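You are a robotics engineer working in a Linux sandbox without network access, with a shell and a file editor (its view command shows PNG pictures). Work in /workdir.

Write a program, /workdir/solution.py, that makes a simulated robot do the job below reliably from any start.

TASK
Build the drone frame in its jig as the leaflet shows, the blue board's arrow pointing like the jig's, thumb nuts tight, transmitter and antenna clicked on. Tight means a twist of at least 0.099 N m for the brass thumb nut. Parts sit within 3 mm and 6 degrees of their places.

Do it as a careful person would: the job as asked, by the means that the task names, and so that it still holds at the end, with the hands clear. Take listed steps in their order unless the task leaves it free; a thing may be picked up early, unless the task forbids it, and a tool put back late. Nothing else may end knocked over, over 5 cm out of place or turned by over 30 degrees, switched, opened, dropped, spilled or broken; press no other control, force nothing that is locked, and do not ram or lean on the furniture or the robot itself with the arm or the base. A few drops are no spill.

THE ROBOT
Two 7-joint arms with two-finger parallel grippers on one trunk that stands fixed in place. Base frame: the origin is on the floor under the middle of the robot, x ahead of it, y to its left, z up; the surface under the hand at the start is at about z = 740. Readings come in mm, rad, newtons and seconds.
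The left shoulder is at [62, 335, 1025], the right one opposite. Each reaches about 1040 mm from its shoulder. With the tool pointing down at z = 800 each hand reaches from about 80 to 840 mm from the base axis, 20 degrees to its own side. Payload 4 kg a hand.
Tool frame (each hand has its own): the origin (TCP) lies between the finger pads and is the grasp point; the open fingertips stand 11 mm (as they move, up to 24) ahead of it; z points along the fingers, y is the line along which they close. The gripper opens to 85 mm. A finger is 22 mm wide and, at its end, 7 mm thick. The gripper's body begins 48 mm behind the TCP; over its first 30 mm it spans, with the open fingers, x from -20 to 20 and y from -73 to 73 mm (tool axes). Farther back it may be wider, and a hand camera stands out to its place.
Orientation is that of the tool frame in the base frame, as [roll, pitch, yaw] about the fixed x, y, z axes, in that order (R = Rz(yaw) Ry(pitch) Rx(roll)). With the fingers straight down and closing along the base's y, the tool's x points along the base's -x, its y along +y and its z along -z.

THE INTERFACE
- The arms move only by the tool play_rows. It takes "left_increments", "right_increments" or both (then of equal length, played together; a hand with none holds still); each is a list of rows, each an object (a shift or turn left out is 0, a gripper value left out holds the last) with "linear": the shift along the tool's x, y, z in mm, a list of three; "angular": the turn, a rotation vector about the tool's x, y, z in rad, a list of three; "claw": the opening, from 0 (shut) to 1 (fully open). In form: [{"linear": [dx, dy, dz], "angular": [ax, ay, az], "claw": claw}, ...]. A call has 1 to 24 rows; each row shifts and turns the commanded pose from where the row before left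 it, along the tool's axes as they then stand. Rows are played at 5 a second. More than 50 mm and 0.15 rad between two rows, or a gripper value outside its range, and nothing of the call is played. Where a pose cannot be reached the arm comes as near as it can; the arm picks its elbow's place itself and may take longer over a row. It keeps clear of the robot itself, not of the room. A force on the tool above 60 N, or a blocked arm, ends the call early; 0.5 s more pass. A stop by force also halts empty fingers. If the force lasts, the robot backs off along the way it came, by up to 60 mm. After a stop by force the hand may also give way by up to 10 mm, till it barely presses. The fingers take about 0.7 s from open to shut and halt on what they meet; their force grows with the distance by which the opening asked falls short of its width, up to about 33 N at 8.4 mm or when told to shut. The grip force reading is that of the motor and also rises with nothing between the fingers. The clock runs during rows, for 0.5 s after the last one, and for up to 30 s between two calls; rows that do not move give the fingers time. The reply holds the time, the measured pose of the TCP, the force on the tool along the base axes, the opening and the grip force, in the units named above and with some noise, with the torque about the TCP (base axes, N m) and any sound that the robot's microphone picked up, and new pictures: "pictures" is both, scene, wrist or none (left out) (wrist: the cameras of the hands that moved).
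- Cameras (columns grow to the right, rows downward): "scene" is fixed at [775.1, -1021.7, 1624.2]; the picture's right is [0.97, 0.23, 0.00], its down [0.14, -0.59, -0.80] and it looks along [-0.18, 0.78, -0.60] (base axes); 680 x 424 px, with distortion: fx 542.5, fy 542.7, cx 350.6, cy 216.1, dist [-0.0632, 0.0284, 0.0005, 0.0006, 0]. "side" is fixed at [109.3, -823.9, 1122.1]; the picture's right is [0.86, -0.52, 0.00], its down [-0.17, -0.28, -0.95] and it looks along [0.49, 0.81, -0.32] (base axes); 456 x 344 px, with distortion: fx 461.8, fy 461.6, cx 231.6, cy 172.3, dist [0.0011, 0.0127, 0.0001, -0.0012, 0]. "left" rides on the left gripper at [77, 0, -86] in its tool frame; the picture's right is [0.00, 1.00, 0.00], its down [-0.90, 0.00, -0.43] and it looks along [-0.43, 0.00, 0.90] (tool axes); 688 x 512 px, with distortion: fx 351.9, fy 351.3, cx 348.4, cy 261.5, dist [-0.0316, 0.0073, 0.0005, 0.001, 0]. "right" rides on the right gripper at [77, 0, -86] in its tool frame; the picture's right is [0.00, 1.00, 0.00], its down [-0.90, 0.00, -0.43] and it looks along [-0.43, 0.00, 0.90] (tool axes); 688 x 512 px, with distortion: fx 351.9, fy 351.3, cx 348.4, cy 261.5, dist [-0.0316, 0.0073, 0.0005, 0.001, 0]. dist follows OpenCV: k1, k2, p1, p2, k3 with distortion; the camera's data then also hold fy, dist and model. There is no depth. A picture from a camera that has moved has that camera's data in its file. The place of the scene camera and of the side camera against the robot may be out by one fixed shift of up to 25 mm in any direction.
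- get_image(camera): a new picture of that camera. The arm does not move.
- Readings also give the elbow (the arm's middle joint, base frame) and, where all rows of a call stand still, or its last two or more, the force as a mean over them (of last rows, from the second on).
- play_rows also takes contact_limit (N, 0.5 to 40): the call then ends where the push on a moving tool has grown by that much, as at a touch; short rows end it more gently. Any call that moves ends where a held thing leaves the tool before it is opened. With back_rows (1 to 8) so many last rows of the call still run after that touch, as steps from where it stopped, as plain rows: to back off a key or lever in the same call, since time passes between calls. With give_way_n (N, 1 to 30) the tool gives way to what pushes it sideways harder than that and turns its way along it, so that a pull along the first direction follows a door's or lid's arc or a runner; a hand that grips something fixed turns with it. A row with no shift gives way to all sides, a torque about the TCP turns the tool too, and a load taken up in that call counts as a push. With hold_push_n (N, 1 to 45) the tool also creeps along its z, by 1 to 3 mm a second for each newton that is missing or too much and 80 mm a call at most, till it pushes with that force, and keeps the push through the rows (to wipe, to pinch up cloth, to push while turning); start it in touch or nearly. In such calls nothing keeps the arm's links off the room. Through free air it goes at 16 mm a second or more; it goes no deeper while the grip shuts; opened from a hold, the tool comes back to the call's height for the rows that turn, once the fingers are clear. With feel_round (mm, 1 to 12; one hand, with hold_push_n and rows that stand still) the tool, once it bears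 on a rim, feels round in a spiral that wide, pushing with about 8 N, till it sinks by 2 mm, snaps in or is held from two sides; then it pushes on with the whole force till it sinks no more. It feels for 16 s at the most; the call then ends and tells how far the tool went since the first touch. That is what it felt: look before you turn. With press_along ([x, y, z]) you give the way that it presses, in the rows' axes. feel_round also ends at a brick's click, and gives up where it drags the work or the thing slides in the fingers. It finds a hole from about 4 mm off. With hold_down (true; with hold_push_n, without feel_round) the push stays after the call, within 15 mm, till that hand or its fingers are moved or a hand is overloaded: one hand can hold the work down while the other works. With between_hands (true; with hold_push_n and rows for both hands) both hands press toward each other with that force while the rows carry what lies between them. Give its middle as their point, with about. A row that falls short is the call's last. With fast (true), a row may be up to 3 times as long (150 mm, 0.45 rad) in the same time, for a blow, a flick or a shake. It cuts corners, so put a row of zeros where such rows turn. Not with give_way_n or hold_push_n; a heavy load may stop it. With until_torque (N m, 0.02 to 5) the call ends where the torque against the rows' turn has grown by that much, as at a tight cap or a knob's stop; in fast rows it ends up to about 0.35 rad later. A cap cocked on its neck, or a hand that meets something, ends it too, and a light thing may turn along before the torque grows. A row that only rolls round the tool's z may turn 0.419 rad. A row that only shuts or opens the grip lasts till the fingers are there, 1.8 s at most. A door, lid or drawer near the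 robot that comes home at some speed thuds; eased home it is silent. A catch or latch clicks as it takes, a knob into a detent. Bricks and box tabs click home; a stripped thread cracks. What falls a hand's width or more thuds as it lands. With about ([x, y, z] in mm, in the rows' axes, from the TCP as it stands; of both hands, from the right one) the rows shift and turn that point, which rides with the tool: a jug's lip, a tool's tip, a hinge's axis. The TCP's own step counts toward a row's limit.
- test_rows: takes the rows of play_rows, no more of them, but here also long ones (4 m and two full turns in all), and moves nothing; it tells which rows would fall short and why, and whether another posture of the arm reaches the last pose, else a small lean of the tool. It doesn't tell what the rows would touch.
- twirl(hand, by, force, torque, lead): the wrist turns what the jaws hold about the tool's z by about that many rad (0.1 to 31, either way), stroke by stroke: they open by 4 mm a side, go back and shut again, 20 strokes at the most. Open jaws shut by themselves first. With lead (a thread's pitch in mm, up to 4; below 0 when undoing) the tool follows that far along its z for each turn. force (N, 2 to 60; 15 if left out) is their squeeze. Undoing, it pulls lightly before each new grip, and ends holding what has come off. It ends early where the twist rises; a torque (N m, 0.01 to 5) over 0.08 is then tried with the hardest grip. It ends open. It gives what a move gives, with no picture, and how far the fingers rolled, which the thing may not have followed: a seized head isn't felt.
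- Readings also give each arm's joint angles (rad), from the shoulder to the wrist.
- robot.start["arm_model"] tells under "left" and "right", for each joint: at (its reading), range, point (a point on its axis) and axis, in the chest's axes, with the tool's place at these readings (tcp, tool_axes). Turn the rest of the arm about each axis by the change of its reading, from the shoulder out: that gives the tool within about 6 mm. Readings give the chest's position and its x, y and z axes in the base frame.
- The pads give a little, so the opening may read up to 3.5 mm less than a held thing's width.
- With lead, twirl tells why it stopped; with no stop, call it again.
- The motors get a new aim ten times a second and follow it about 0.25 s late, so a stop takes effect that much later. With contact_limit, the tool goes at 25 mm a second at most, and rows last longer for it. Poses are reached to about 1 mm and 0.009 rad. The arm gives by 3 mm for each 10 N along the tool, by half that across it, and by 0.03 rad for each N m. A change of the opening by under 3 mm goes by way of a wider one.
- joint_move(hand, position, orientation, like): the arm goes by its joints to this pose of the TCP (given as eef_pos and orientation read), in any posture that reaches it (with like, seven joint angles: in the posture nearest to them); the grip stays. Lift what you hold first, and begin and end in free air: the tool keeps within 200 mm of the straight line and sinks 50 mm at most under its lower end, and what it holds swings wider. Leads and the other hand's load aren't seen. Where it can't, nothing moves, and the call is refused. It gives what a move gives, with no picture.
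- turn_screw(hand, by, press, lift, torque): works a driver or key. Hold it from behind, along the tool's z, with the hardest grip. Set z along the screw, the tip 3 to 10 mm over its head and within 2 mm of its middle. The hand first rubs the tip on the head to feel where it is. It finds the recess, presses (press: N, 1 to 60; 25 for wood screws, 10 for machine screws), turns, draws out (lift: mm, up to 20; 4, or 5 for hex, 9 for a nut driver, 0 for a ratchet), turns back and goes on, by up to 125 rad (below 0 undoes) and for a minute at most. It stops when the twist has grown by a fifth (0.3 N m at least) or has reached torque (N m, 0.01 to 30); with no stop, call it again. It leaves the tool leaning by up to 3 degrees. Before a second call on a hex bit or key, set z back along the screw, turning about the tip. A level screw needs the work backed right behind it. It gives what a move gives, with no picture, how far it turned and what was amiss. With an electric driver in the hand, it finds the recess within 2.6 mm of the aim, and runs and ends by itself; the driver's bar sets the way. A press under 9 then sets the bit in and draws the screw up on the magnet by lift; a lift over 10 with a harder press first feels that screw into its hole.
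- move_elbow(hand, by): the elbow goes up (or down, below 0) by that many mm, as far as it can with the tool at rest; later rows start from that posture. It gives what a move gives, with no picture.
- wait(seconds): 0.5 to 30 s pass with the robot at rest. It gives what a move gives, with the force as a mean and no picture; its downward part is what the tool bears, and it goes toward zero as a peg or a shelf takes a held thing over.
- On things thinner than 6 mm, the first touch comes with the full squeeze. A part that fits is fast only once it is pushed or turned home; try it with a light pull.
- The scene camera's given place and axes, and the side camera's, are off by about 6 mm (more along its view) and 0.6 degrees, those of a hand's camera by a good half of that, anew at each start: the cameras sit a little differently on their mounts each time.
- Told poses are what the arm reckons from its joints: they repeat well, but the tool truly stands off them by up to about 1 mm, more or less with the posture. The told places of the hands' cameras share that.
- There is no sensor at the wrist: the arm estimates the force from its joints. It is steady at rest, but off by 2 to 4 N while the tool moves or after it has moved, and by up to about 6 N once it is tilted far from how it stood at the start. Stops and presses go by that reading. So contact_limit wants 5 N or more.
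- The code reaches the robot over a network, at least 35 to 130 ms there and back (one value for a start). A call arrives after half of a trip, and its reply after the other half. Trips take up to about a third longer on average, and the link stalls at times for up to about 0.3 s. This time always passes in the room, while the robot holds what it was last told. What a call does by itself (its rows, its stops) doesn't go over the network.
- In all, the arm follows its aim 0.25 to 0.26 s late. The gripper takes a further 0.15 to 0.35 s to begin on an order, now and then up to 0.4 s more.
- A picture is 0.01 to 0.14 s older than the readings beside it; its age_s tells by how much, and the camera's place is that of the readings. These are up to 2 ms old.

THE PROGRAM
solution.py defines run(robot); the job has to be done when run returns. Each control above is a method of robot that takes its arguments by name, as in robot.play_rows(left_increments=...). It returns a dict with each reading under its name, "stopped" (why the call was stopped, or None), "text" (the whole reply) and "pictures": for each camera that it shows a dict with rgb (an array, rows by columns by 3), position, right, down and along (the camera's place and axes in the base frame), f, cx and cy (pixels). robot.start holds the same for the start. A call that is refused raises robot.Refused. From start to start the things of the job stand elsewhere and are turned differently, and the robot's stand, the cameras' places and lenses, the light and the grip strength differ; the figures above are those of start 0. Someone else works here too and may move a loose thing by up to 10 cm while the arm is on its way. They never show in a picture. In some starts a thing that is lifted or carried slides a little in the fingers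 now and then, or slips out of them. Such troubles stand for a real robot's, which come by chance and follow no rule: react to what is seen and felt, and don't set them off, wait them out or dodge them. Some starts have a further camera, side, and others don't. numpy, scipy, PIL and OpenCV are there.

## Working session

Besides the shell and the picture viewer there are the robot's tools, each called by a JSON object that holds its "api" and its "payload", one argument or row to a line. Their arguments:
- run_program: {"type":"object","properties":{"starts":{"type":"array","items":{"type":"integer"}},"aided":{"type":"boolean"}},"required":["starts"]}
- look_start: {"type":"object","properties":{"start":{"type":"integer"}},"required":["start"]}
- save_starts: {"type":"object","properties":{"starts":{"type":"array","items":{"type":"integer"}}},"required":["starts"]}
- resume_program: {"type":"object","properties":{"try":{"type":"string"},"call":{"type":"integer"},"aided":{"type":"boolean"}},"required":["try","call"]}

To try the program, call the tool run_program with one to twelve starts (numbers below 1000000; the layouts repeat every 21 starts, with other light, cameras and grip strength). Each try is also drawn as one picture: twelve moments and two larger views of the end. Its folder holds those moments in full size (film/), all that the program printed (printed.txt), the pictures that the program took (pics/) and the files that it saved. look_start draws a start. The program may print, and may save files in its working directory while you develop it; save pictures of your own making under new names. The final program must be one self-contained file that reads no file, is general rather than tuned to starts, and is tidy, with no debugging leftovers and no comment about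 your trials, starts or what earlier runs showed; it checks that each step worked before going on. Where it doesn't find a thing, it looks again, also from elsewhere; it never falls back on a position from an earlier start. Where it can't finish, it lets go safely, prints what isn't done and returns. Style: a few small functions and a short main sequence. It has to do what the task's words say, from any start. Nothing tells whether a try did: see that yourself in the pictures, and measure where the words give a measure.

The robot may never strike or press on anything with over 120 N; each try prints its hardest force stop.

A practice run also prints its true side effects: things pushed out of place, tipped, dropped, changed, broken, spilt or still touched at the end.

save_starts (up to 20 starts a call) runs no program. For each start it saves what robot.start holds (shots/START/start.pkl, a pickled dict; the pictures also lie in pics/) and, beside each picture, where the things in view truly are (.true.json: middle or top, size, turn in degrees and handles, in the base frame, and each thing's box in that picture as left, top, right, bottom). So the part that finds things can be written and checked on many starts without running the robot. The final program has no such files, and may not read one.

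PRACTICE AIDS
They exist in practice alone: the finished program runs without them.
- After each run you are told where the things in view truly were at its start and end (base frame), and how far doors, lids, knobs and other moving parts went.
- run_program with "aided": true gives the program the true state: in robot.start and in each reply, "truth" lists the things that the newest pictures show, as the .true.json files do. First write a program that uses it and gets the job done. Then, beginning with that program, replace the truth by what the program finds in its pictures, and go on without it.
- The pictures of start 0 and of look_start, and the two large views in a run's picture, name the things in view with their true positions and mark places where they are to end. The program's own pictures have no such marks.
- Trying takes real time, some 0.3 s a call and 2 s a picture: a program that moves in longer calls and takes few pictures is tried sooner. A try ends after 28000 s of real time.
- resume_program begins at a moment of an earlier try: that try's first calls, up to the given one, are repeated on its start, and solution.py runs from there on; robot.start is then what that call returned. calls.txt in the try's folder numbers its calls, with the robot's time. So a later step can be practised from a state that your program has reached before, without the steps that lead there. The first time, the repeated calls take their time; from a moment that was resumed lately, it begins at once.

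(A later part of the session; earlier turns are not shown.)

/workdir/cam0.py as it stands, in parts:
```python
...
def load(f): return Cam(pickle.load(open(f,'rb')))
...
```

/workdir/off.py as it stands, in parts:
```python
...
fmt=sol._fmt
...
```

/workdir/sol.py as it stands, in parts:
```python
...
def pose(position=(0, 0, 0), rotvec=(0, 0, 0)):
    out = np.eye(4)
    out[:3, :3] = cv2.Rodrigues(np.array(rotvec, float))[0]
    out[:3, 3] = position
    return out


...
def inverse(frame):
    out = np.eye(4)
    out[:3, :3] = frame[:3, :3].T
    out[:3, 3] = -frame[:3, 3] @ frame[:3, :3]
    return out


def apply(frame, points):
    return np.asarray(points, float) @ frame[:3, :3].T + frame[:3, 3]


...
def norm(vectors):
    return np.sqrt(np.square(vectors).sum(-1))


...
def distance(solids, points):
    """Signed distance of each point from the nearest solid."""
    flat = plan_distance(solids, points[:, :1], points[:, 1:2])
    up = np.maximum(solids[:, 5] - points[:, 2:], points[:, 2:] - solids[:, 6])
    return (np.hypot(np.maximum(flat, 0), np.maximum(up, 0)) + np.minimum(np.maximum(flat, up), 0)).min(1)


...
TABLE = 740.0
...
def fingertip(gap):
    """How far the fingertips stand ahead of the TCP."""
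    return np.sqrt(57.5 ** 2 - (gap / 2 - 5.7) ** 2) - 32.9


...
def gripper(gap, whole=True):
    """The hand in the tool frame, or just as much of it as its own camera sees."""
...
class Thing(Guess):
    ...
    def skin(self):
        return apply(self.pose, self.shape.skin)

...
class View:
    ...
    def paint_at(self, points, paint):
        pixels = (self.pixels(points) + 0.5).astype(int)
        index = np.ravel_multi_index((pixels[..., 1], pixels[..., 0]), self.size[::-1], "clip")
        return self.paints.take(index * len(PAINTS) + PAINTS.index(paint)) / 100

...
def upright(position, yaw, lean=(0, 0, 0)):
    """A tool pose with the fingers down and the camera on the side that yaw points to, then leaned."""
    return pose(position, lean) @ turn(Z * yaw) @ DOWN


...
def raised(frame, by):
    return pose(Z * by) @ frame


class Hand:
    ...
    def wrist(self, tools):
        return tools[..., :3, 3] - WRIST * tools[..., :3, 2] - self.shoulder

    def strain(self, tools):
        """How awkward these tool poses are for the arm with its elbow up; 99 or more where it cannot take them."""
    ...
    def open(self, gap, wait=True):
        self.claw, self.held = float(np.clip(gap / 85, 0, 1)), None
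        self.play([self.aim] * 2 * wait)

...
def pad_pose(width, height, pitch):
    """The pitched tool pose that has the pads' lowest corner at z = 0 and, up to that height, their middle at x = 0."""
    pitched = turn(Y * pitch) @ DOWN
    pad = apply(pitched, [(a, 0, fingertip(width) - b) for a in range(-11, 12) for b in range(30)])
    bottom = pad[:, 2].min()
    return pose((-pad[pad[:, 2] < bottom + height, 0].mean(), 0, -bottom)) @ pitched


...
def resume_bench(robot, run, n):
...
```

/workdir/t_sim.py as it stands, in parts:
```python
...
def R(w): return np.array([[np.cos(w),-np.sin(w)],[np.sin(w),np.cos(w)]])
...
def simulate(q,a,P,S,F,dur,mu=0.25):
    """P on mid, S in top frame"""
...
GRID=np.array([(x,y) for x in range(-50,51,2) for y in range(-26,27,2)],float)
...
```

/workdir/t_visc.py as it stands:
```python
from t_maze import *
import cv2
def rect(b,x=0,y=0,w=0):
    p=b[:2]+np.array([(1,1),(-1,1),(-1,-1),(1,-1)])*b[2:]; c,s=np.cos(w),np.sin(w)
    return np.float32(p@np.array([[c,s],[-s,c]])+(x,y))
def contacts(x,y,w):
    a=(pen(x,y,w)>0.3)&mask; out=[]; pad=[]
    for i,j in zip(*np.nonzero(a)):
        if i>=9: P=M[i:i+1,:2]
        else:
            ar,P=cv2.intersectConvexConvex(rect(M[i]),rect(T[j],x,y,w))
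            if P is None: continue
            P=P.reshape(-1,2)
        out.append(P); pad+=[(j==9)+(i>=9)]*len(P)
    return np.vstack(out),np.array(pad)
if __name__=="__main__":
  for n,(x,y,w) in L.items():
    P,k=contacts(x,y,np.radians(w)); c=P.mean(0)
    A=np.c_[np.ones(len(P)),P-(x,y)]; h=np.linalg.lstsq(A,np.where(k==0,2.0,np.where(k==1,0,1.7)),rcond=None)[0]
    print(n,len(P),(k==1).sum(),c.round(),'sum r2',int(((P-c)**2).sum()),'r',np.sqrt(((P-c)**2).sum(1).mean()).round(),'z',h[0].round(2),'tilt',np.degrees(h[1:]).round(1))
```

```bash
cd /workdir; W=150 ./ex 033 | grep -v "^==.*157" | head -75
```

```text
== runs/033_start152
26.3 room 57.09
26.3 place [307.36 192.01 741.00 y-59.3 t0,0]
45.6 start V 47.5,-12.3 y166.4 (0.5,0.8) [307.44 192.47 741.22 y-59.0 t0.2,0.1]
45.6 line 55.39 right 100.62 1.46
59.7 pressed [-5.3,-8.9,41.4] [315.10 139.50 768.80 y-107.0 l14.1,-4.2] None
65.9 hooked (0.18 0.43 -0.58 -0.27 -0.04 -0.02) None
71.3 F18 a17.6 b9.5 d8.1 dz1.0 [-3.1,-17.3,3.5] [-0.9,4.8,39.8] 
76.7 F18 a19.1 b10.5 d8.6 dz1.0 [-3.6,-17.5,3.8] [-1.1,5.4,40.6] 
87.4 F18 a21.0 b11.8 d9.2 dz1.5 [-3.9,-15.6,4.5] [-0.7,6.4,40.3] 
108.9 F18 a23.9 b13.2 d10.7 dz2.1 [-3.7,-17.1,5.9] [-1.2,9.4,39.9] 
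130.3 F18 a26.0 b14.4 d11.7 dz2.0 [-4,-17.7,5.9] [-0.2,12.1,40.1] 
135.3 lifted (0.00 0.00 0.00 0.00 0.00 0.00) (0.13 -0.15 0.05 -0.05 -0.15 -0.09)
155.1 after V 49.1,-13.8 y165.9 (0.5,0.9) [306.17 196.30 741.71 y-57.9 t0.3,0.2]
155.1 line 55.92 right 100.60 1.47
165.4 pressed [-5.1,-9.2,41.1] [314.10 145.00 769.00 y-107.0 l14.5,-4.6] None
171.6 hooked (0.31 0.03 -0.13 -0.08 0.02 -0.16) None
177.0 F25 a29.3 b16.9 d12.4 dz1.9 [-4.8,-25.5,7.1] [0,9,40.9] 
182.3 F25 a30.4 b17.7 d12.7 dz2.0 [-5,-25,6] [0,10.1,40.5] 
193.1 F25 a32.2 b18.6 d13.6 dz2.7 [-5.8,-21.7,10.5] [1,12.2,39.5] 
203.8 F25 a128.1 b16.7 d111.4 dz1.7 [0,-0.1,-0.5] [-0.8,9.4,44.3] 
209.6 lifted (0.00 0.00 0.00 0.00 0.00 0.00) (0.15 0.42 0.13 0.02 0.01 -0.00)
229.6 after V 49.9,-14.6 y165.8 (0.5,0.9) [305.75 198.46 741.56 y-56.2 t0.2,0.2]
229.6 line 55.39 right 100.56 1.51
242.4 pressed [-6.8,-11.3,42.1] [314.40 147.80 769.00 y-106.0 l14.5,-4.4] None
250.2 hooked (0.11 -0.15 -0.57 0.06 0.10 -0.18) None
255.6 F32 a36.0 b21.3 d14.7 dz2.2 [-6.5,-29.9,8.7] [3.7,18,40.2] 
260.9 F32 a101.9 b16.9 d85.1 dz1.3 [-0.3,0,-0.6] [0.6,11.5,43.4] 
266.9 lifted (0.00 0.00 0.00 0.00 0.00 0.00) (0.11 -0.02 -0.16 0.11 0.06 -0.07)
286.7 after V 50.1,-14.9 y165.7 (0.5,0.9) [304.97 200.31 741.63 y-54.3 t0.3,0.2]
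== runs/033_start154
23.4 room 99.00
23.4 place [345.04 -48.78 741.00 y-58.4 t0,0]
40.1 start V 39.7,5.6 y-84.9 (0.5,0.9) [343.47 -48.73 741.05 y-58.1 t-0,0.1]
40.1 line 61.42 right 0.58 103.88
54.7 pressed [-6.4,-3.3,44.1] [366.20 -83.10 768.90 y-72.5 l13.4,4.1] None
62.2 hooked (0.12 -0.30 0.19 -0.15 0.19 -0.17) None
67.6 F18 a8.3 b3.5 d4.8 dz4.0 [7.1,-15.7,2.8] [-5.6,3.6,40.8] 
73.0 F18 a9.8 b4.7 d5.1 dz4.2 [7.3,-17,3.8] [-5.2,5.1,40.4] 
83.9 F18 a11.3 b5.5 d5.8 dz4.4 [7.3,-16,3.7] [-5.7,5.9,41.1] 
105.5 F18 a13.2 b6.6 d6.6 dz4.7 [7,-15.8,5.6] [-4.5,8.5,41.9] 
127.0 F18 a15.1 b7.6 d7.5 dz4.4 [8.2,-15.3,6.1] [-4.9,10.6,40.5] 
131.8 lifted (0.00 0.00 0.00 0.00 0.00 0.00) (0.42 -0.34 0.10 -0.18 -0.15 -0.07)
157.7 after V 41.6,5.1 y-84.7 (0.5,0.9) [342.65 -47.44 741.13 y-58.4 t-0,0.1]
157.7 line 58.99 right 0.57 103.94
167.4 pressed [-7.1,-4.8,41.7] [364.80 -79.30 768.80 y-72.0 l13.2,3.9] None
174.0 hooked (-0.05 0.25 0.17 -0.11 0.27 0.18) None
179.4 F25 a14.5 b7.4 d7.0 dz3.8 [9.9,-22.5,4.3] [-5.9,8.4,41.7] 
184.8 F25 a15.6 b8.0 d7.6 dz3.9 [9.2,-23.2,4.4] [-6.4,10.7,41.5] 
195.6 F25 a17.3 b9.3 d8.1 dz4.4 [10.1,-23.7,3.5] [-6.5,13,40.7] 
217.2 F25 a19.3 b10.3 d9.0 dz4.6 [11.1,-22.8,1.3] [-7,14.9,40.1] 
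238.8 F25 a21.3 b11.0 d10.3 dz4.5 [10.4,-23.8,2.2] [-7.6,16,41.9] 
243.9 lifted (0.00 0.00 0.00 0.00 0.00 0.00) (0.30 -0.28 0.39 -0.19 -0.18 0.02)
271.1 after V 44.3,4.5 y-84.2 (0.4,0.9) [341.40 -45.38 741.04 y-58.0 t-0,0.1]
271.1 line 71.91 right 0.22 105.47
280.2 pressed [-7.5,-5,41.2] [370.00 -88.60 768.90 y-44.2 l9.7,9.5] None
291.9 hooked (0.39 -0.36 -0.38 0.15 -0.02 -0.02) None
295.6 F32 a61.7 b-1.3 d63.1 dz-0.3 [2.9,1.1,0.6] [-1.3,2.1,41.6] 
297.1 TROUBLE the left arm was stopped
24.3 room 99.00
24.3 place [332.51 -99.09 741.00 y-147.7 t0,0]
39.6 start V -27.3,-41.9 y83.4 (0.6,0.8) [332.43 -98.72 741.20 y-148.0 t-0.2,-0.1]
39.6 line 91.19 left 101.67 1.07
50.1 pressed [-7.2,6.6,42.5] [328.40 -19.70 767.10 y106.8 l-14.1,-4.5] None
57.3 hooked (0.76 -0.55 -0.11 -0.14 -0.04 -0.12) None
62.7 F18 a15.8 b10.7 d5.2 dz1.0 [-4.4,17.4,1.9] [0.6,-6.4,40.2] 
68.0 F18 a16.5 b11.1 d5.4 dz1.2 [-3.7,14.9,0.9] [0.6,-7.5,40.2] 
78.7 F18 a18.0 b12.1 d6.0 dz1.2 [-4.6,17.6,1.5] [0.9,-8.8,41.3] 
100.2 F18 a20.4 b13.2 d7.2 dz1.0 [-4.9,15.9,2.2] [1.3,-10.5,39.7] 
121.6 F18 a22.9 b14.5 d8.4 dz1.1 [-2.6,18.1,1.4] [1.4,-11.1,41.2] 
127.0 lifted (0.00 0.00 0.00 0.00 0.00 0.00) (0.01 -0.27 0.26 -0.25 -0.07 -0.03)
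146.6 after V -28.8,-44.5 y81.6 (0.6,0.9) [331.92 -102.32 741.39 y-148.0 t-0.2,-0.1]
146.6 line 101.88 left 101.97 1.10
157.2 pressed [-5.9,8.3,41.9] [325.60 -13.10 767.00 y106.3 l-13.8,-4.2] None
163.6 hooked (0.26 -0.05 -0.51 0.24 0.07 0.06) None
```

```bash
cd /workdir; cat t_maze.py t_draw.py; ls shots | tr '\n' ' '; ls -d runs/01[678]*| tr '\n' ' '
```

```text
import numpy as np, heapq, sys
def cols(hx,h=2.3):
    out=[(0,0,42-h,28)]
    for s in (1,-1):
        out+=[(s*(hx+42+h)/2,0,(hx-42-h)/2,28),(s*42,0,h,21-h),(s*42,(49+h)/2,h,(7-h)/2),(s*42,-(49+h)/2,h,(7-h)/2)]
    return out
M=np.array(cols(79)+[(a*15.25,b*15.25,1.8,1.8) for a in(1,-1) for b in (1,-1)]+[(-66,10,1.3,1.3),(-66,-10,1.3,1.3)])
T=np.array(cols(52)+[(0,0,26,18)])
mask=np.ones((len(M),len(T)),bool); mask[9:,:9]=False
def pen(x,y,w):
    c,s=np.cos(w),np.sin(w); C,S=abs(c),abs(s)
    tx=x+c*T[:,0]-s*T[:,1]; ty=y+s*T[:,0]+c*T[:,1]
    dx=tx-M[:,:1]; dy=ty-M[:,1:2]
    a,b=M[:,2:3],M[:,3:4]; p,q=T[:,2],T[:,3]
    return np.minimum(np.minimum(a+C*p+S*q-abs(dx),b+S*p+C*q-abs(dy)),np.minimum(p+C*a+S*b-abs(c*dx+s*dy),q+S*a+C*b-abs(-s*dx+c*dy)))
L={1:(33,10,79),2:(-54,-22,72),5:(48,-12,167),7:(40,6,95),10:(-27,-42,83),16:(16,14,7),17:(-24,37,129),18:(46,8,168),19:(-79,-9,47),20:(-5,-9,73)}
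if __name__=="__main__":
  for n,(x,y,w) in L.items():
    S={}
    def st(k):
        if k not in S: S[k]=(pen(x+2*k[0],y+2*k[1],np.radians(w+3*k[2]))>0.3)&mask
        return S[k]
    q=[(0,(0,0,0))]; done=set(); res=None
    while q and len(done)<40000:
        d,k=heapq.heappop(q)
        if k in done: continue
        done.add(k); a=st(k)
        if not a[:9,9].any(): res=(d,k); break
        for m in [(i,j,l) for i in(-1,0,1) for j in(-1,0,1) for l in(-1,0,1) if i or j or l]:
            k2=(k[0]+m[0],k[1]+m[1],k[2]+m[2])
            if k2 not in done and not (st(k2)&~a).any(): heapq.heappush(q,(d+np.sqrt(4*m[0]**2+4*m[1]**2+3.2*m[2]**2),k2))
    a=st((0,0,0))
    print(n,'pairs plate',a[:9,:9].sum(),'pad',a[:9,9].sum(),'pins',a[9:,9].sum(),res and (round(res[0]),2*res[1][0],2*res[1][1],3*res[1][2]),len(done))
from t_visc import *
def draw(x,y,w,S=2.2,extra=()):
    im=np.full((400,520,3),255,np.uint8); P=lambda p:np.int32(np.c_[260+np.asarray(p)[:,0]*S*0.8,200-np.asarray(p)[:,1]*S*0.8])
    cv2.fillPoly(im,[P(rect(T[9],x,y,w))],(200,220,120))
    for b in T[:9]: cv2.polylines(im,[P(rect(b,x,y,w))],True,(200,0,0))
    for b in M: cv2.polylines(im,[P(rect(b))],True,(0,0,200))
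    for e in extra: cv2.polylines(im,[P(e)],False,(0,130,0),2)
    return im
if __name__=="__main__":
    ims=[]
    for n,(x,y,w) in L.items():
        w=np.radians(w); ex=[]
        for a in np.radians(np.arange(0,360,5)):
            u=np.array([np.cos(a),np.sin(a)]); cur=(pen(x,y,w)>0.3)&mask
            for s in range(1,140):
                nx=(pen(x+s*u[0],y+s*u[1],w)>0.3)&mask
                if (nx&~cur).any(): break
                cur=nx
                if not cur[:9,9].any(): ex.append([(x,y),(x+s*u[0],y+s*u[1])]); break
        im=draw(x,y,w,extra=ex); cv2.putText(im,f"L{n}",(5,25),0,0.8,(0,0,0),2); ims.append(im[20:380,20:500]); cv2.putText(ims[-1],f"L{n}",(5,25),0,0.8,(0,0,0),2)
    ims+= [ims[0]*0]*2
    cv2.imwrite('view/a.png',np.vstack([np.hstack(ims[k:k+4]) for k in (0,4,8)]))
0 1 10 11 12 13 14 15 16 17 18 19 2 21 22 23 24 25 3 4 42 5 6 7 8 9 runs/016_start129 runs/016_start130 runs/016_start137 runs/016_start139 runs/017_start105 runs/017_start106 runs/017_start107 runs/017_start110 runs/017_start111 runs/017_start112 runs/017_start113 runs/017_start114 runs/018_start147 runs/018_start148 runs/018_start149 runs/018_start152 runs/018_start153 runs/018_start154 runs/018_start157 runs/018_start159 runs/018_start162 runs/018_start165 runs/018_start166 runs/018_start167 
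```

```bash
cd /workdir; export OMP_NUM_THREADS=1 OPENBLAS_NUM_THREADS=1; cat > t_sim2.py <<'E'
from t_sim import *
def rule2(q,stalls,wt,dmin):
    W=GRID@R(q[2]).T+q[:2]; under=(np.abs(W)<(79,28)).all(1); c=W[under].mean(0)
    cross=min(W[:,1].max(),-W[:,1].min())>38
    ax=(stalls+(not cross))%2
    u=np.eye(2)[ax]*np.sign(q[ax])
    ok=((np.abs(W)>(88,37)).any(1)|(np.abs(GRID)<(23,15)).all(1))&(np.abs(GRID)<(47,23)).all(1)
    best=(1e9,)
    for P in M[9:13,:2]:
        d=W[ok]-P; l=np.linalg.norm(d,axis=1); d=d/(l[:,None]+1e-9)
        off=d[:,0]*(c-P)[1]-d[:,1]*(c-P)[0]
        cost=np.arccos(np.clip(d@u,-1,1))**2+(off/wt)**2+np.maximum(dmin-l,0)
        k=cost.argmin()
        if cost[k]<best[0]: best=(cost[k],P,GRID[ok][k],l[k])
    return best[1:]
def solve2(q,wt,stroke,dmin,verbose=False):
    q=np.array(q,float); a=(pen(*q)>0.5)&mask; t=0; stalls=0
    for cyc in range(14):
        P,S,l=rule2(q,stalls,wt,dmin); span=lambda q: np.linalg.norm(q[:2]+R(q[2])@S-P); s0=span(q)
        while True:
            s1=span(q); q,a,dt,done=simulate(q,a,P,S,30,60); t+=dt
            if done: return round(t),cyc+1
            if span(q)-s0>stroke: break
            if span(q)-s1<0.7: stalls+=span(q)-s0<3; break
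        if verbose: print(P,S,round(l),q[:2].round(),np.degrees(q[2]).round(),stalls)
        if stalls>3: break
    return 'X',q[:2].round().tolist(),round(np.degrees(q[2]))
if __name__=="__main__":
    for wt,stroke,dmin in ((15,10,55),(15,20,55),(15,30,55),(15,20,50),(15,20,42),(25,20,50),(8,20,50)):
        print(wt,stroke,dmin,{n:solve2((x,y,np.radians(w)),wt,stroke,dmin) for n,(x,y,w) in L.items() if n not in (2,19,20)},flush=True)
E
time timeout 550 python t_sim2.py; python t_draw.py
```

```text
15 10 55 {1: (1434, 6), 5: (1082, 5), 7: (705, 5), 10: (431, 2), 16: (852, 4), 17: (287, 2), 18: (906, 4)}
15 20 55 {1: (867, 4), 5: (1091, 3), 7: (683, 4), 10: (429, 1), 16: (864, 2), 17: (282, 1), 18: (921, 3)}
15 30 55 {1: (843, 2), 5: (1095, 2), 7: (681, 3), 10: (429, 1), 16: (877, 1), 17: (282, 1), 18: (933, 2)}
15 20 50 {1: (867, 4), 5: (1032, 3), 7: (693, 3), 10: (429, 1), 16: (839, 2), 17: (282, 1), 18: (895, 2)}
15 20 42 {1: (867, 4), 5: (1013, 3), 7: (693, 3), 10: (429, 1), 16: (815, 2), 17: (282, 1), 18: (881, 2)}
25 20 50 {1: (909, 3), 5: (965, 3), 7: (705, 3), 10: ('X', [-26.0, -44.0], 84), 16: (841, 2), 17: (279, 1), 18: (923, 2)}
8 20 50 {1: (851, 3), 5: (1155, 3), 7: (678, 4), 10: (418, 1), 16: (838, 2), 17: (284, 1), 18: (911, 3)}
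real	0m12.164s
user	0m11.978s
sys	0m0.051s
```

View /workdir/view/a.png

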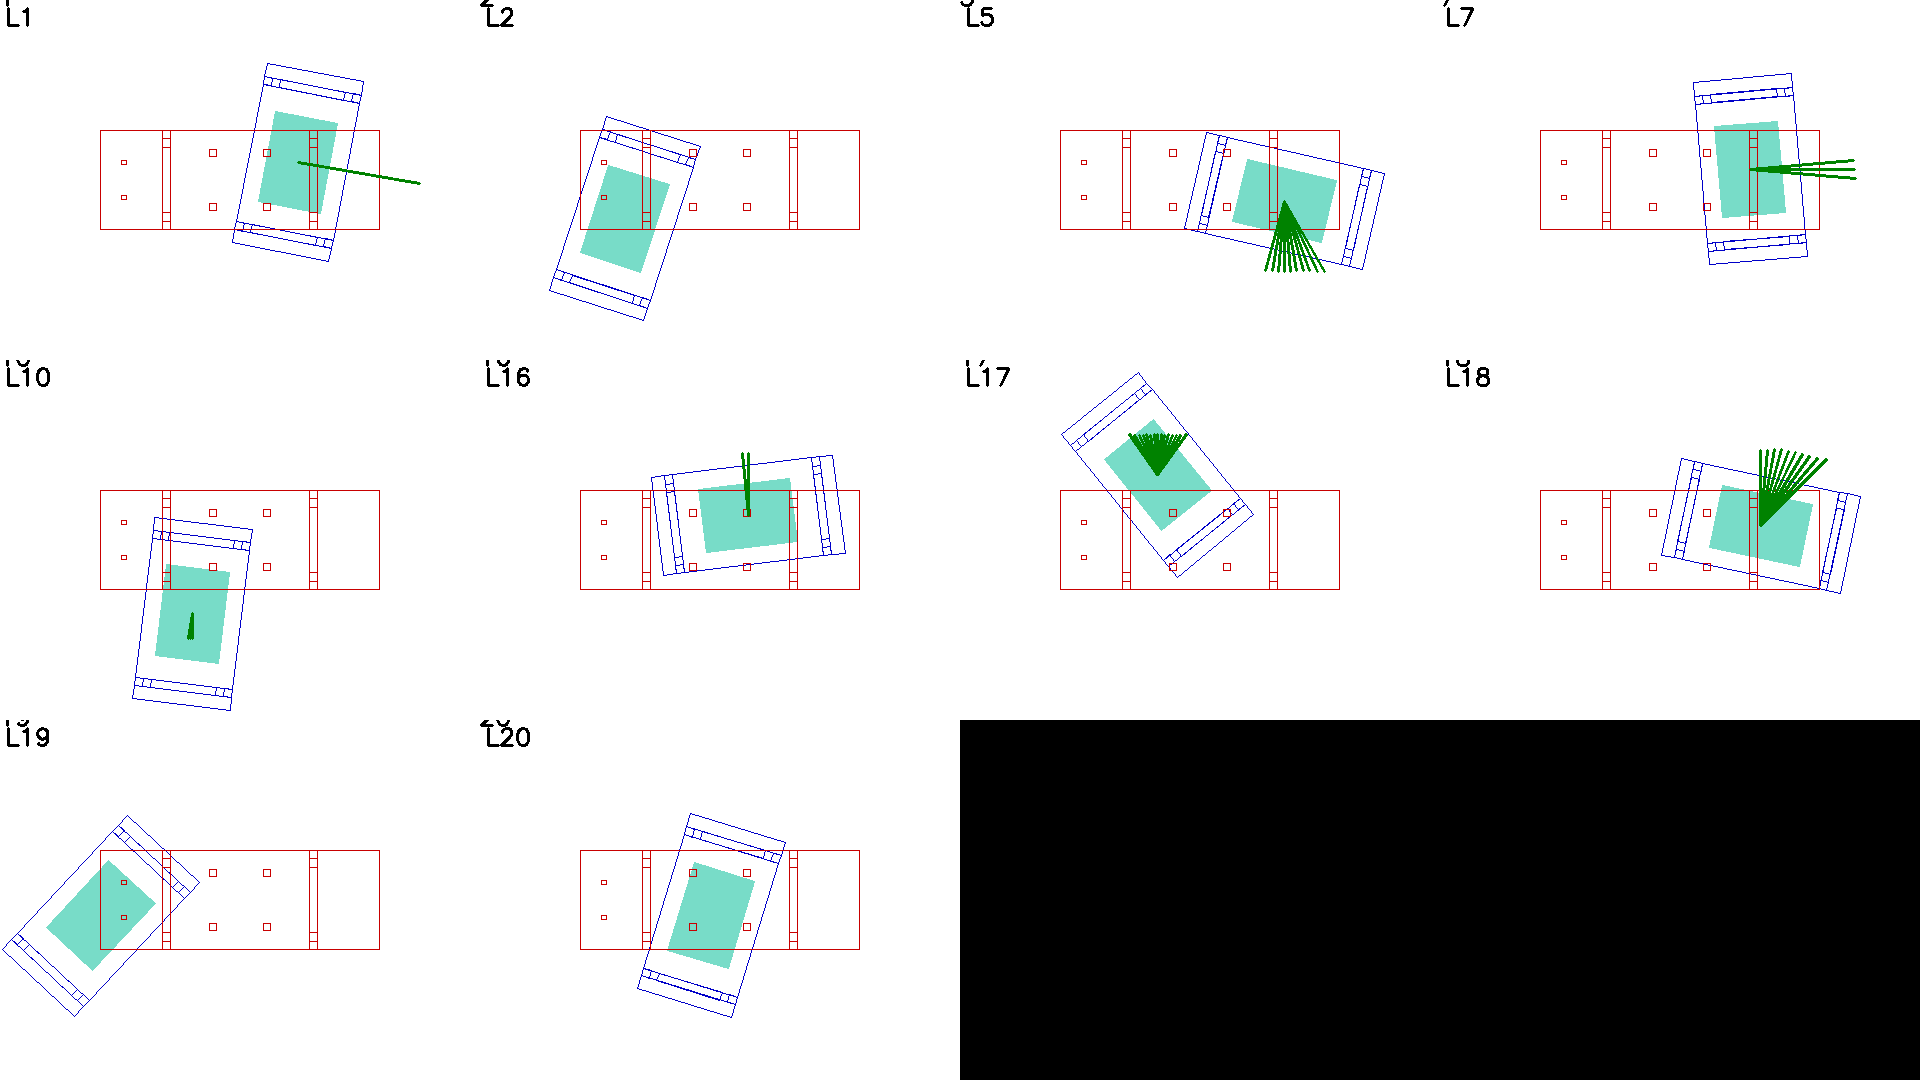

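```bash
cd /workdir; export OMP_NUM_THREADS=1 OPENBLAS_NUM_THREADS=1; cat > t_v.py <<'E'
from off import *
b=sol.resume_bench(None,'018_start148',0)
L,R=b.hands
for p in (0.35,0.4,0.45):
  for d in (45,50,55,62,70):
    A=pose((0,0,4),-Z*np.pi/2)@pad_pose(4,17,p); B=pose((d,0,3),Z*np.pi/2)@pad_pose(0,1,p)
    c=[min(distance(gripper(0).solids,apply(inverse(B)@A@pose(-Z*k),gripper(14).skin)).min(),99) for k in (0,20,40,80)]
    print(p,d,np.round(c), 'vertical',min(distance(gripper(0).solids,apply(inverse(B)@raised(A,k),gripper(14).skin)).min() for k in range(0,130,10)).round(), 'cam z',apply(B,gripper(0).skin[gripper(0).skin[:,0]>60])[:,2].min().round())
for x in range(350,701,50):
    print(x,[ (round(float(L.strain(pose((x,y,743),Z*np.pi/2)@pad_pose(0,1,.42))),1),round(float(R.strain(pose((x,y,743),-Z*np.pi/2)@pad_pose(0,1,.42))),1)) for y in (0,50,100,200)])
import pickle
s=pickle.load(open('shots/0/start.pkl','rb')); print(s['arm_model']['left']['range'])
for r in (148,149,152,154,157,165,166,167):
    d=pickle.load(open(f'runs/018_start{r}/state00.pkl','rb')); print(r,fmt(d['home']))
E
python t_v.py
```

```text
0.35 45 [-10.  -7.  -4.  -0.] vertical -13.0 cam z 73.0
0.35 50 [-10.  -6.  -4.   1.] vertical -13.0 cam z 73.0
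0.35 55 [-10.  -6.  -4.   1.] vertical -13.0 cam z 73.0
0.35 62 [-10.  -6.  -4.   3.] vertical -12.0 cam z 73.0
0.35 70 [-10.  -4.  -4.   4.] vertical -10.0 cam z 73.0
0.4 45 [-5. -1.  0. 11.] vertical -12.0 cam z 67.0
0.4 50 [-5. -1.  0. 11.] vertical -11.0 cam z 67.0
0.4 55 [-5. -1.  1. 12.] vertical -11.0 cam z 67.0
0.4 62 [-5. -1.  4. 13.] vertical -9.0 cam z 67.0
0.4 70 [-5.  0.  5. 14.] vertical -8.0 cam z 67.0
0.45 45 [-3.  2.  2. 23.] vertical -11.0 cam z 60.0
0.45 50 [-3.  4.  5. 23.] vertical -9.0 cam z 60.0
0.45 55 [-3.  4.  5. 23.] vertical -8.0 cam z 60.0
0.45 62 [-3.  4.  9. 24.] vertical -7.0 cam z 60.0
0.45 70 [-3.  4. 13. 24.] vertical -4.0 cam z 60.0
350 [(2.5, 2.4), (2.9, 2.0), (3.2, 1.9), (2.9, 1.4)]
400 [(1.4, 1.4), (1.4, 1.4), (1.5, 1.3), (1.2, 1.1)]
450 [(1.0, 1.0), (1.0, 1.0), (0.9, 1.0), (0.7, 0.9)]
500 [(0.8, 0.8), (0.8, 0.8), (0.7, 0.8), (0.6, 0.9)]
550 [(0.7, 0.7), (0.7, 0.7), (0.6, 0.8), (0.6, 0.8)]
600 [(0.6, 0.6), (0.6, 0.7), (0.6, 0.7), (0.5, 0.7)]
650 [(0.6, 0.6), (0.6, 0.6), (0.5, 0.6), (0.5, 0.7)]
700 [(0.6, 0.6), (0.5, 0.6), (0.5, 0.6), (0.5, 99.7)]
[[-3.05433, 3.05433], [-2.19911, 2.19911], [-3.05433, 3.05433], [0.03491, 2.53073], [-3.05433, 3.05433], [-2.04204, 2.04204], [-3.05433, 3.05433]]
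148 [588.34 -50.10 739.95 y-90.0 t-0.0,-0.0]
149 [638.46 98.80 739.99 y-90.1 t-0.1,-0.0]
152 [636.58 50.96 739.98 y-90.0 t0.1,0.1]
154 [637.64 99.63 739.97 y-90.0 t-0.0,0.1]
157 [638.04 50.30 740.02 y-90.1 t-0.0,-0.0]
165 [637.40 -49.18 740.06 y-90.0 t0.0,0.0]
166 [639.10 0.21 740.12 y-90.2 t0.1,0.0]
167 [637.94 99.96 739.98 y-90.1 t-0.1,0.1]
```

View /workdir/start0/pics/000_scene.png

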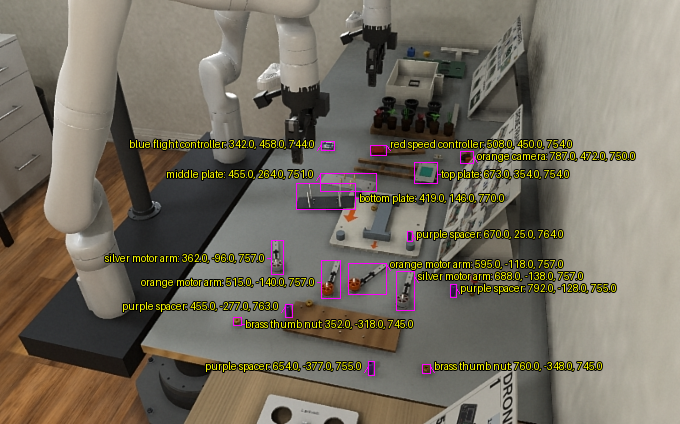

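```bash
cd /workdir; export OMP_NUM_THREADS=1 OPENBLAS_NUM_THREADS=1; cat > t_v.py <<'E'
from off import *
b=sol.resume_bench(None,'018_start148',0)
L,R=b.hands
def cl(A,B,g=14): return min(distance(gripper(0).solids,apply(inverse(B)@A,gripper(g).skin)).min(),distance(gripper(g).solids,apply(inverse(A)@B,gripper(0).skin)).min())
out=Y
A=upright(9*Z,0,0.5*np.cross(out,Z))@pose(-Z*fingertip(16)); B=pose((0,55,1),Z*np.pi/2)@pad_pose(0,1,.25)
print('rig F',cl(A,B,16),norm(L.wrist(A)-L.wrist(B)))
for pa,pb,yb in product((0.5,0.65,0.8),(0.25,0.35,0.45),(0,0.4,0.8)):
    A=pose((0,0,4),Z*0)@pad_pose(4,17,pa)
    Bs=[pose((0,d,3),Z*(np.pi/2+yb))@pad_pose(0,1,pb) for d in (55,62,70,85)]
    print(pa,pb,yb,[round(cl(A,B,10)) for B in Bs],round(norm(L.wrist(A)-L.wrist(Bs[0]))),'camz',apply(A,gripper(0).skin[gripper(0).skin[:,0]>60])[:,2].min().round(),'lat',norm(np.cross(Bs[0][:3,2],(0,-30,42))).round(),
      [round(float(h.strain(pose((360,y,740))@P)),1) for y in (0,150) for h,P in ((R,A),(L,Bs[0]))])
# near table edge
for x in range(150,330,10):
    strip=np.array([(x,y,TABLE) for y in range(-200,200,10)])
    print(x,(np.max([v.paint_at(strip,'grey') for v in b.views],0)>0.6).mean(),end='; ')
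E
python t_v.py
```

```text
rig F 9.990791361935962 289.73782531814254
0.5 0.25 0 [-14, -10, -3, 10] 203 camz 55.0 lat 39.0 [0.4, 1.5, 0.4, 3.1]
0.5 0.25 0.4 [-9, -3, 2, 3] 223 camz 55.0 lat 39.0 [0.4, 4.0, 0.4, 6.6]
0.5 0.25 0.8 [-4, -4, -3, 6] 235 camz 55.0 lat 37.0 [0.4, 105.1, 0.4, 109.6]
0.5 0.35 0 [-11, -6, 1, 14] 223 camz 55.0 lat 43.0 [0.4, 2.3, 0.4, 2.8]
0.5 0.35 0.4 [-3, 3, 7, 12] 248 camz 55.0 lat 42.0 [0.4, 105.4, 0.4, 105.6]
0.5 0.35 0.8 [-1, 3, 7, 17] 264 camz 55.0 lat 40.0 [0.4, 110.4, 0.4, 108.6]
0.5 0.45 0 [-6, -1, 6, 20] 246 camz 55.0 lat 45.0 [0.4, 2.6, 0.4, 2.3]
0.5 0.45 0.4 [4, 10, 15, 25] 275 camz 55.0 lat 45.0 [0.4, 105.4, 0.4, 104.7]
0.5 0.45 0.8 [4, 8, 13, 24] 294 camz 55.0 lat 43.0 [0.4, 108.7, 0.4, 108.0]
0.65 0.25 0 [-16, -10, -3, 10] 240 camz 36.0 lat 39.0 [0.6, 1.5, 0.6, 3.1]
0.65 0.25 0.4 [-6, 0, 7, 17] 261 camz 36.0 lat 39.0 [0.6, 4.0, 0.6, 6.6]
0.65 0.25 0.8 [1, 3, 8, 17] 275 camz 36.0 lat 37.0 [0.6, 105.1, 0.6, 109.6]
0.65 0.35 0 [-10, -6, 1, 14] 256 camz 36.0 lat 43.0 [0.6, 2.3, 0.6, 2.8]
0.65 0.35 0.4 [0, 6, 13, 25] 284 camz 36.0 lat 42.0 [0.6, 105.4, 0.6, 105.6]
0.65 0.35 0.8 [4, 7, 12, 22] 303 camz 36.0 lat 40.0 [0.6, 110.4, 0.6, 108.6]
0.65 0.45 0 [-6, -1, 6, 20] 275 camz 36.0 lat 45.0 [0.6, 2.6, 0.6, 2.3]
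0.65 0.45 0.4 [6, 12, 19, 32] 309 camz 36.0 lat 45.0 [0.6, 105.4, 0.6, 104.7]
0.65 0.45 0.8 [9, 12, 18, 28] 331 camz 36.0 lat 43.0 [0.6, 108.7, 0.6, 108.0]
0.8 0.25 0 [-16, -10, -3, 10] 278 camz 15.0 lat 39.0 [0.9, 1.5, 1.0, 3.1]
0.8 0.25 0.4 [-4, 2, 9, 22] 300 camz 15.0 lat 39.0 [0.9, 4.0, 1.0, 6.6]
0.8 0.25 0.8 [2, 8, 11, 22] 315 camz 15.0 lat 37.0 [0.9, 105.1, 1.0, 109.6]
0.8 0.35 0 [-10, -5, 0, 14] 291 camz 15.0 lat 43.0 [0.9, 2.3, 1.0, 2.8]
0.8 0.35 0.4 [1, 8, 14, 27] 321 camz 15.0 lat 42.0 [0.9, 105.4, 1.0, 105.6]
0.8 0.35 0.8 [6, 12, 16, 27] 341 camz 15.0 lat 40.0 [0.9, 110.4, 1.0, 108.6]
0.8 0.45 0 [-5, -1, 5, 20] 307 camz 15.0 lat 45.0 [0.9, 2.6, 1.0, 2.3]
0.8 0.45 0.4 [7, 13, 20, 33] 343 camz 15.0 lat 45.0 [0.9, 105.4, 1.0, 104.7]
0.8 0.45 0.8 [12, 18, 22, 33] 367 camz 15.0 lat 43.0 [0.9, 108.7, 1.0, 108.0]
150 0.25; 160 0.3; 170 0.0; 180 1.0; 190 1.0; 200 1.0; 210 1.0; 220 1.0; 230 1.0; 240 1.0; 250 1.0; 260 1.0; 270 1.0; 280 1.0; 290 1.0; 300 1.0; 310 1.0; 320 1.0; 
```

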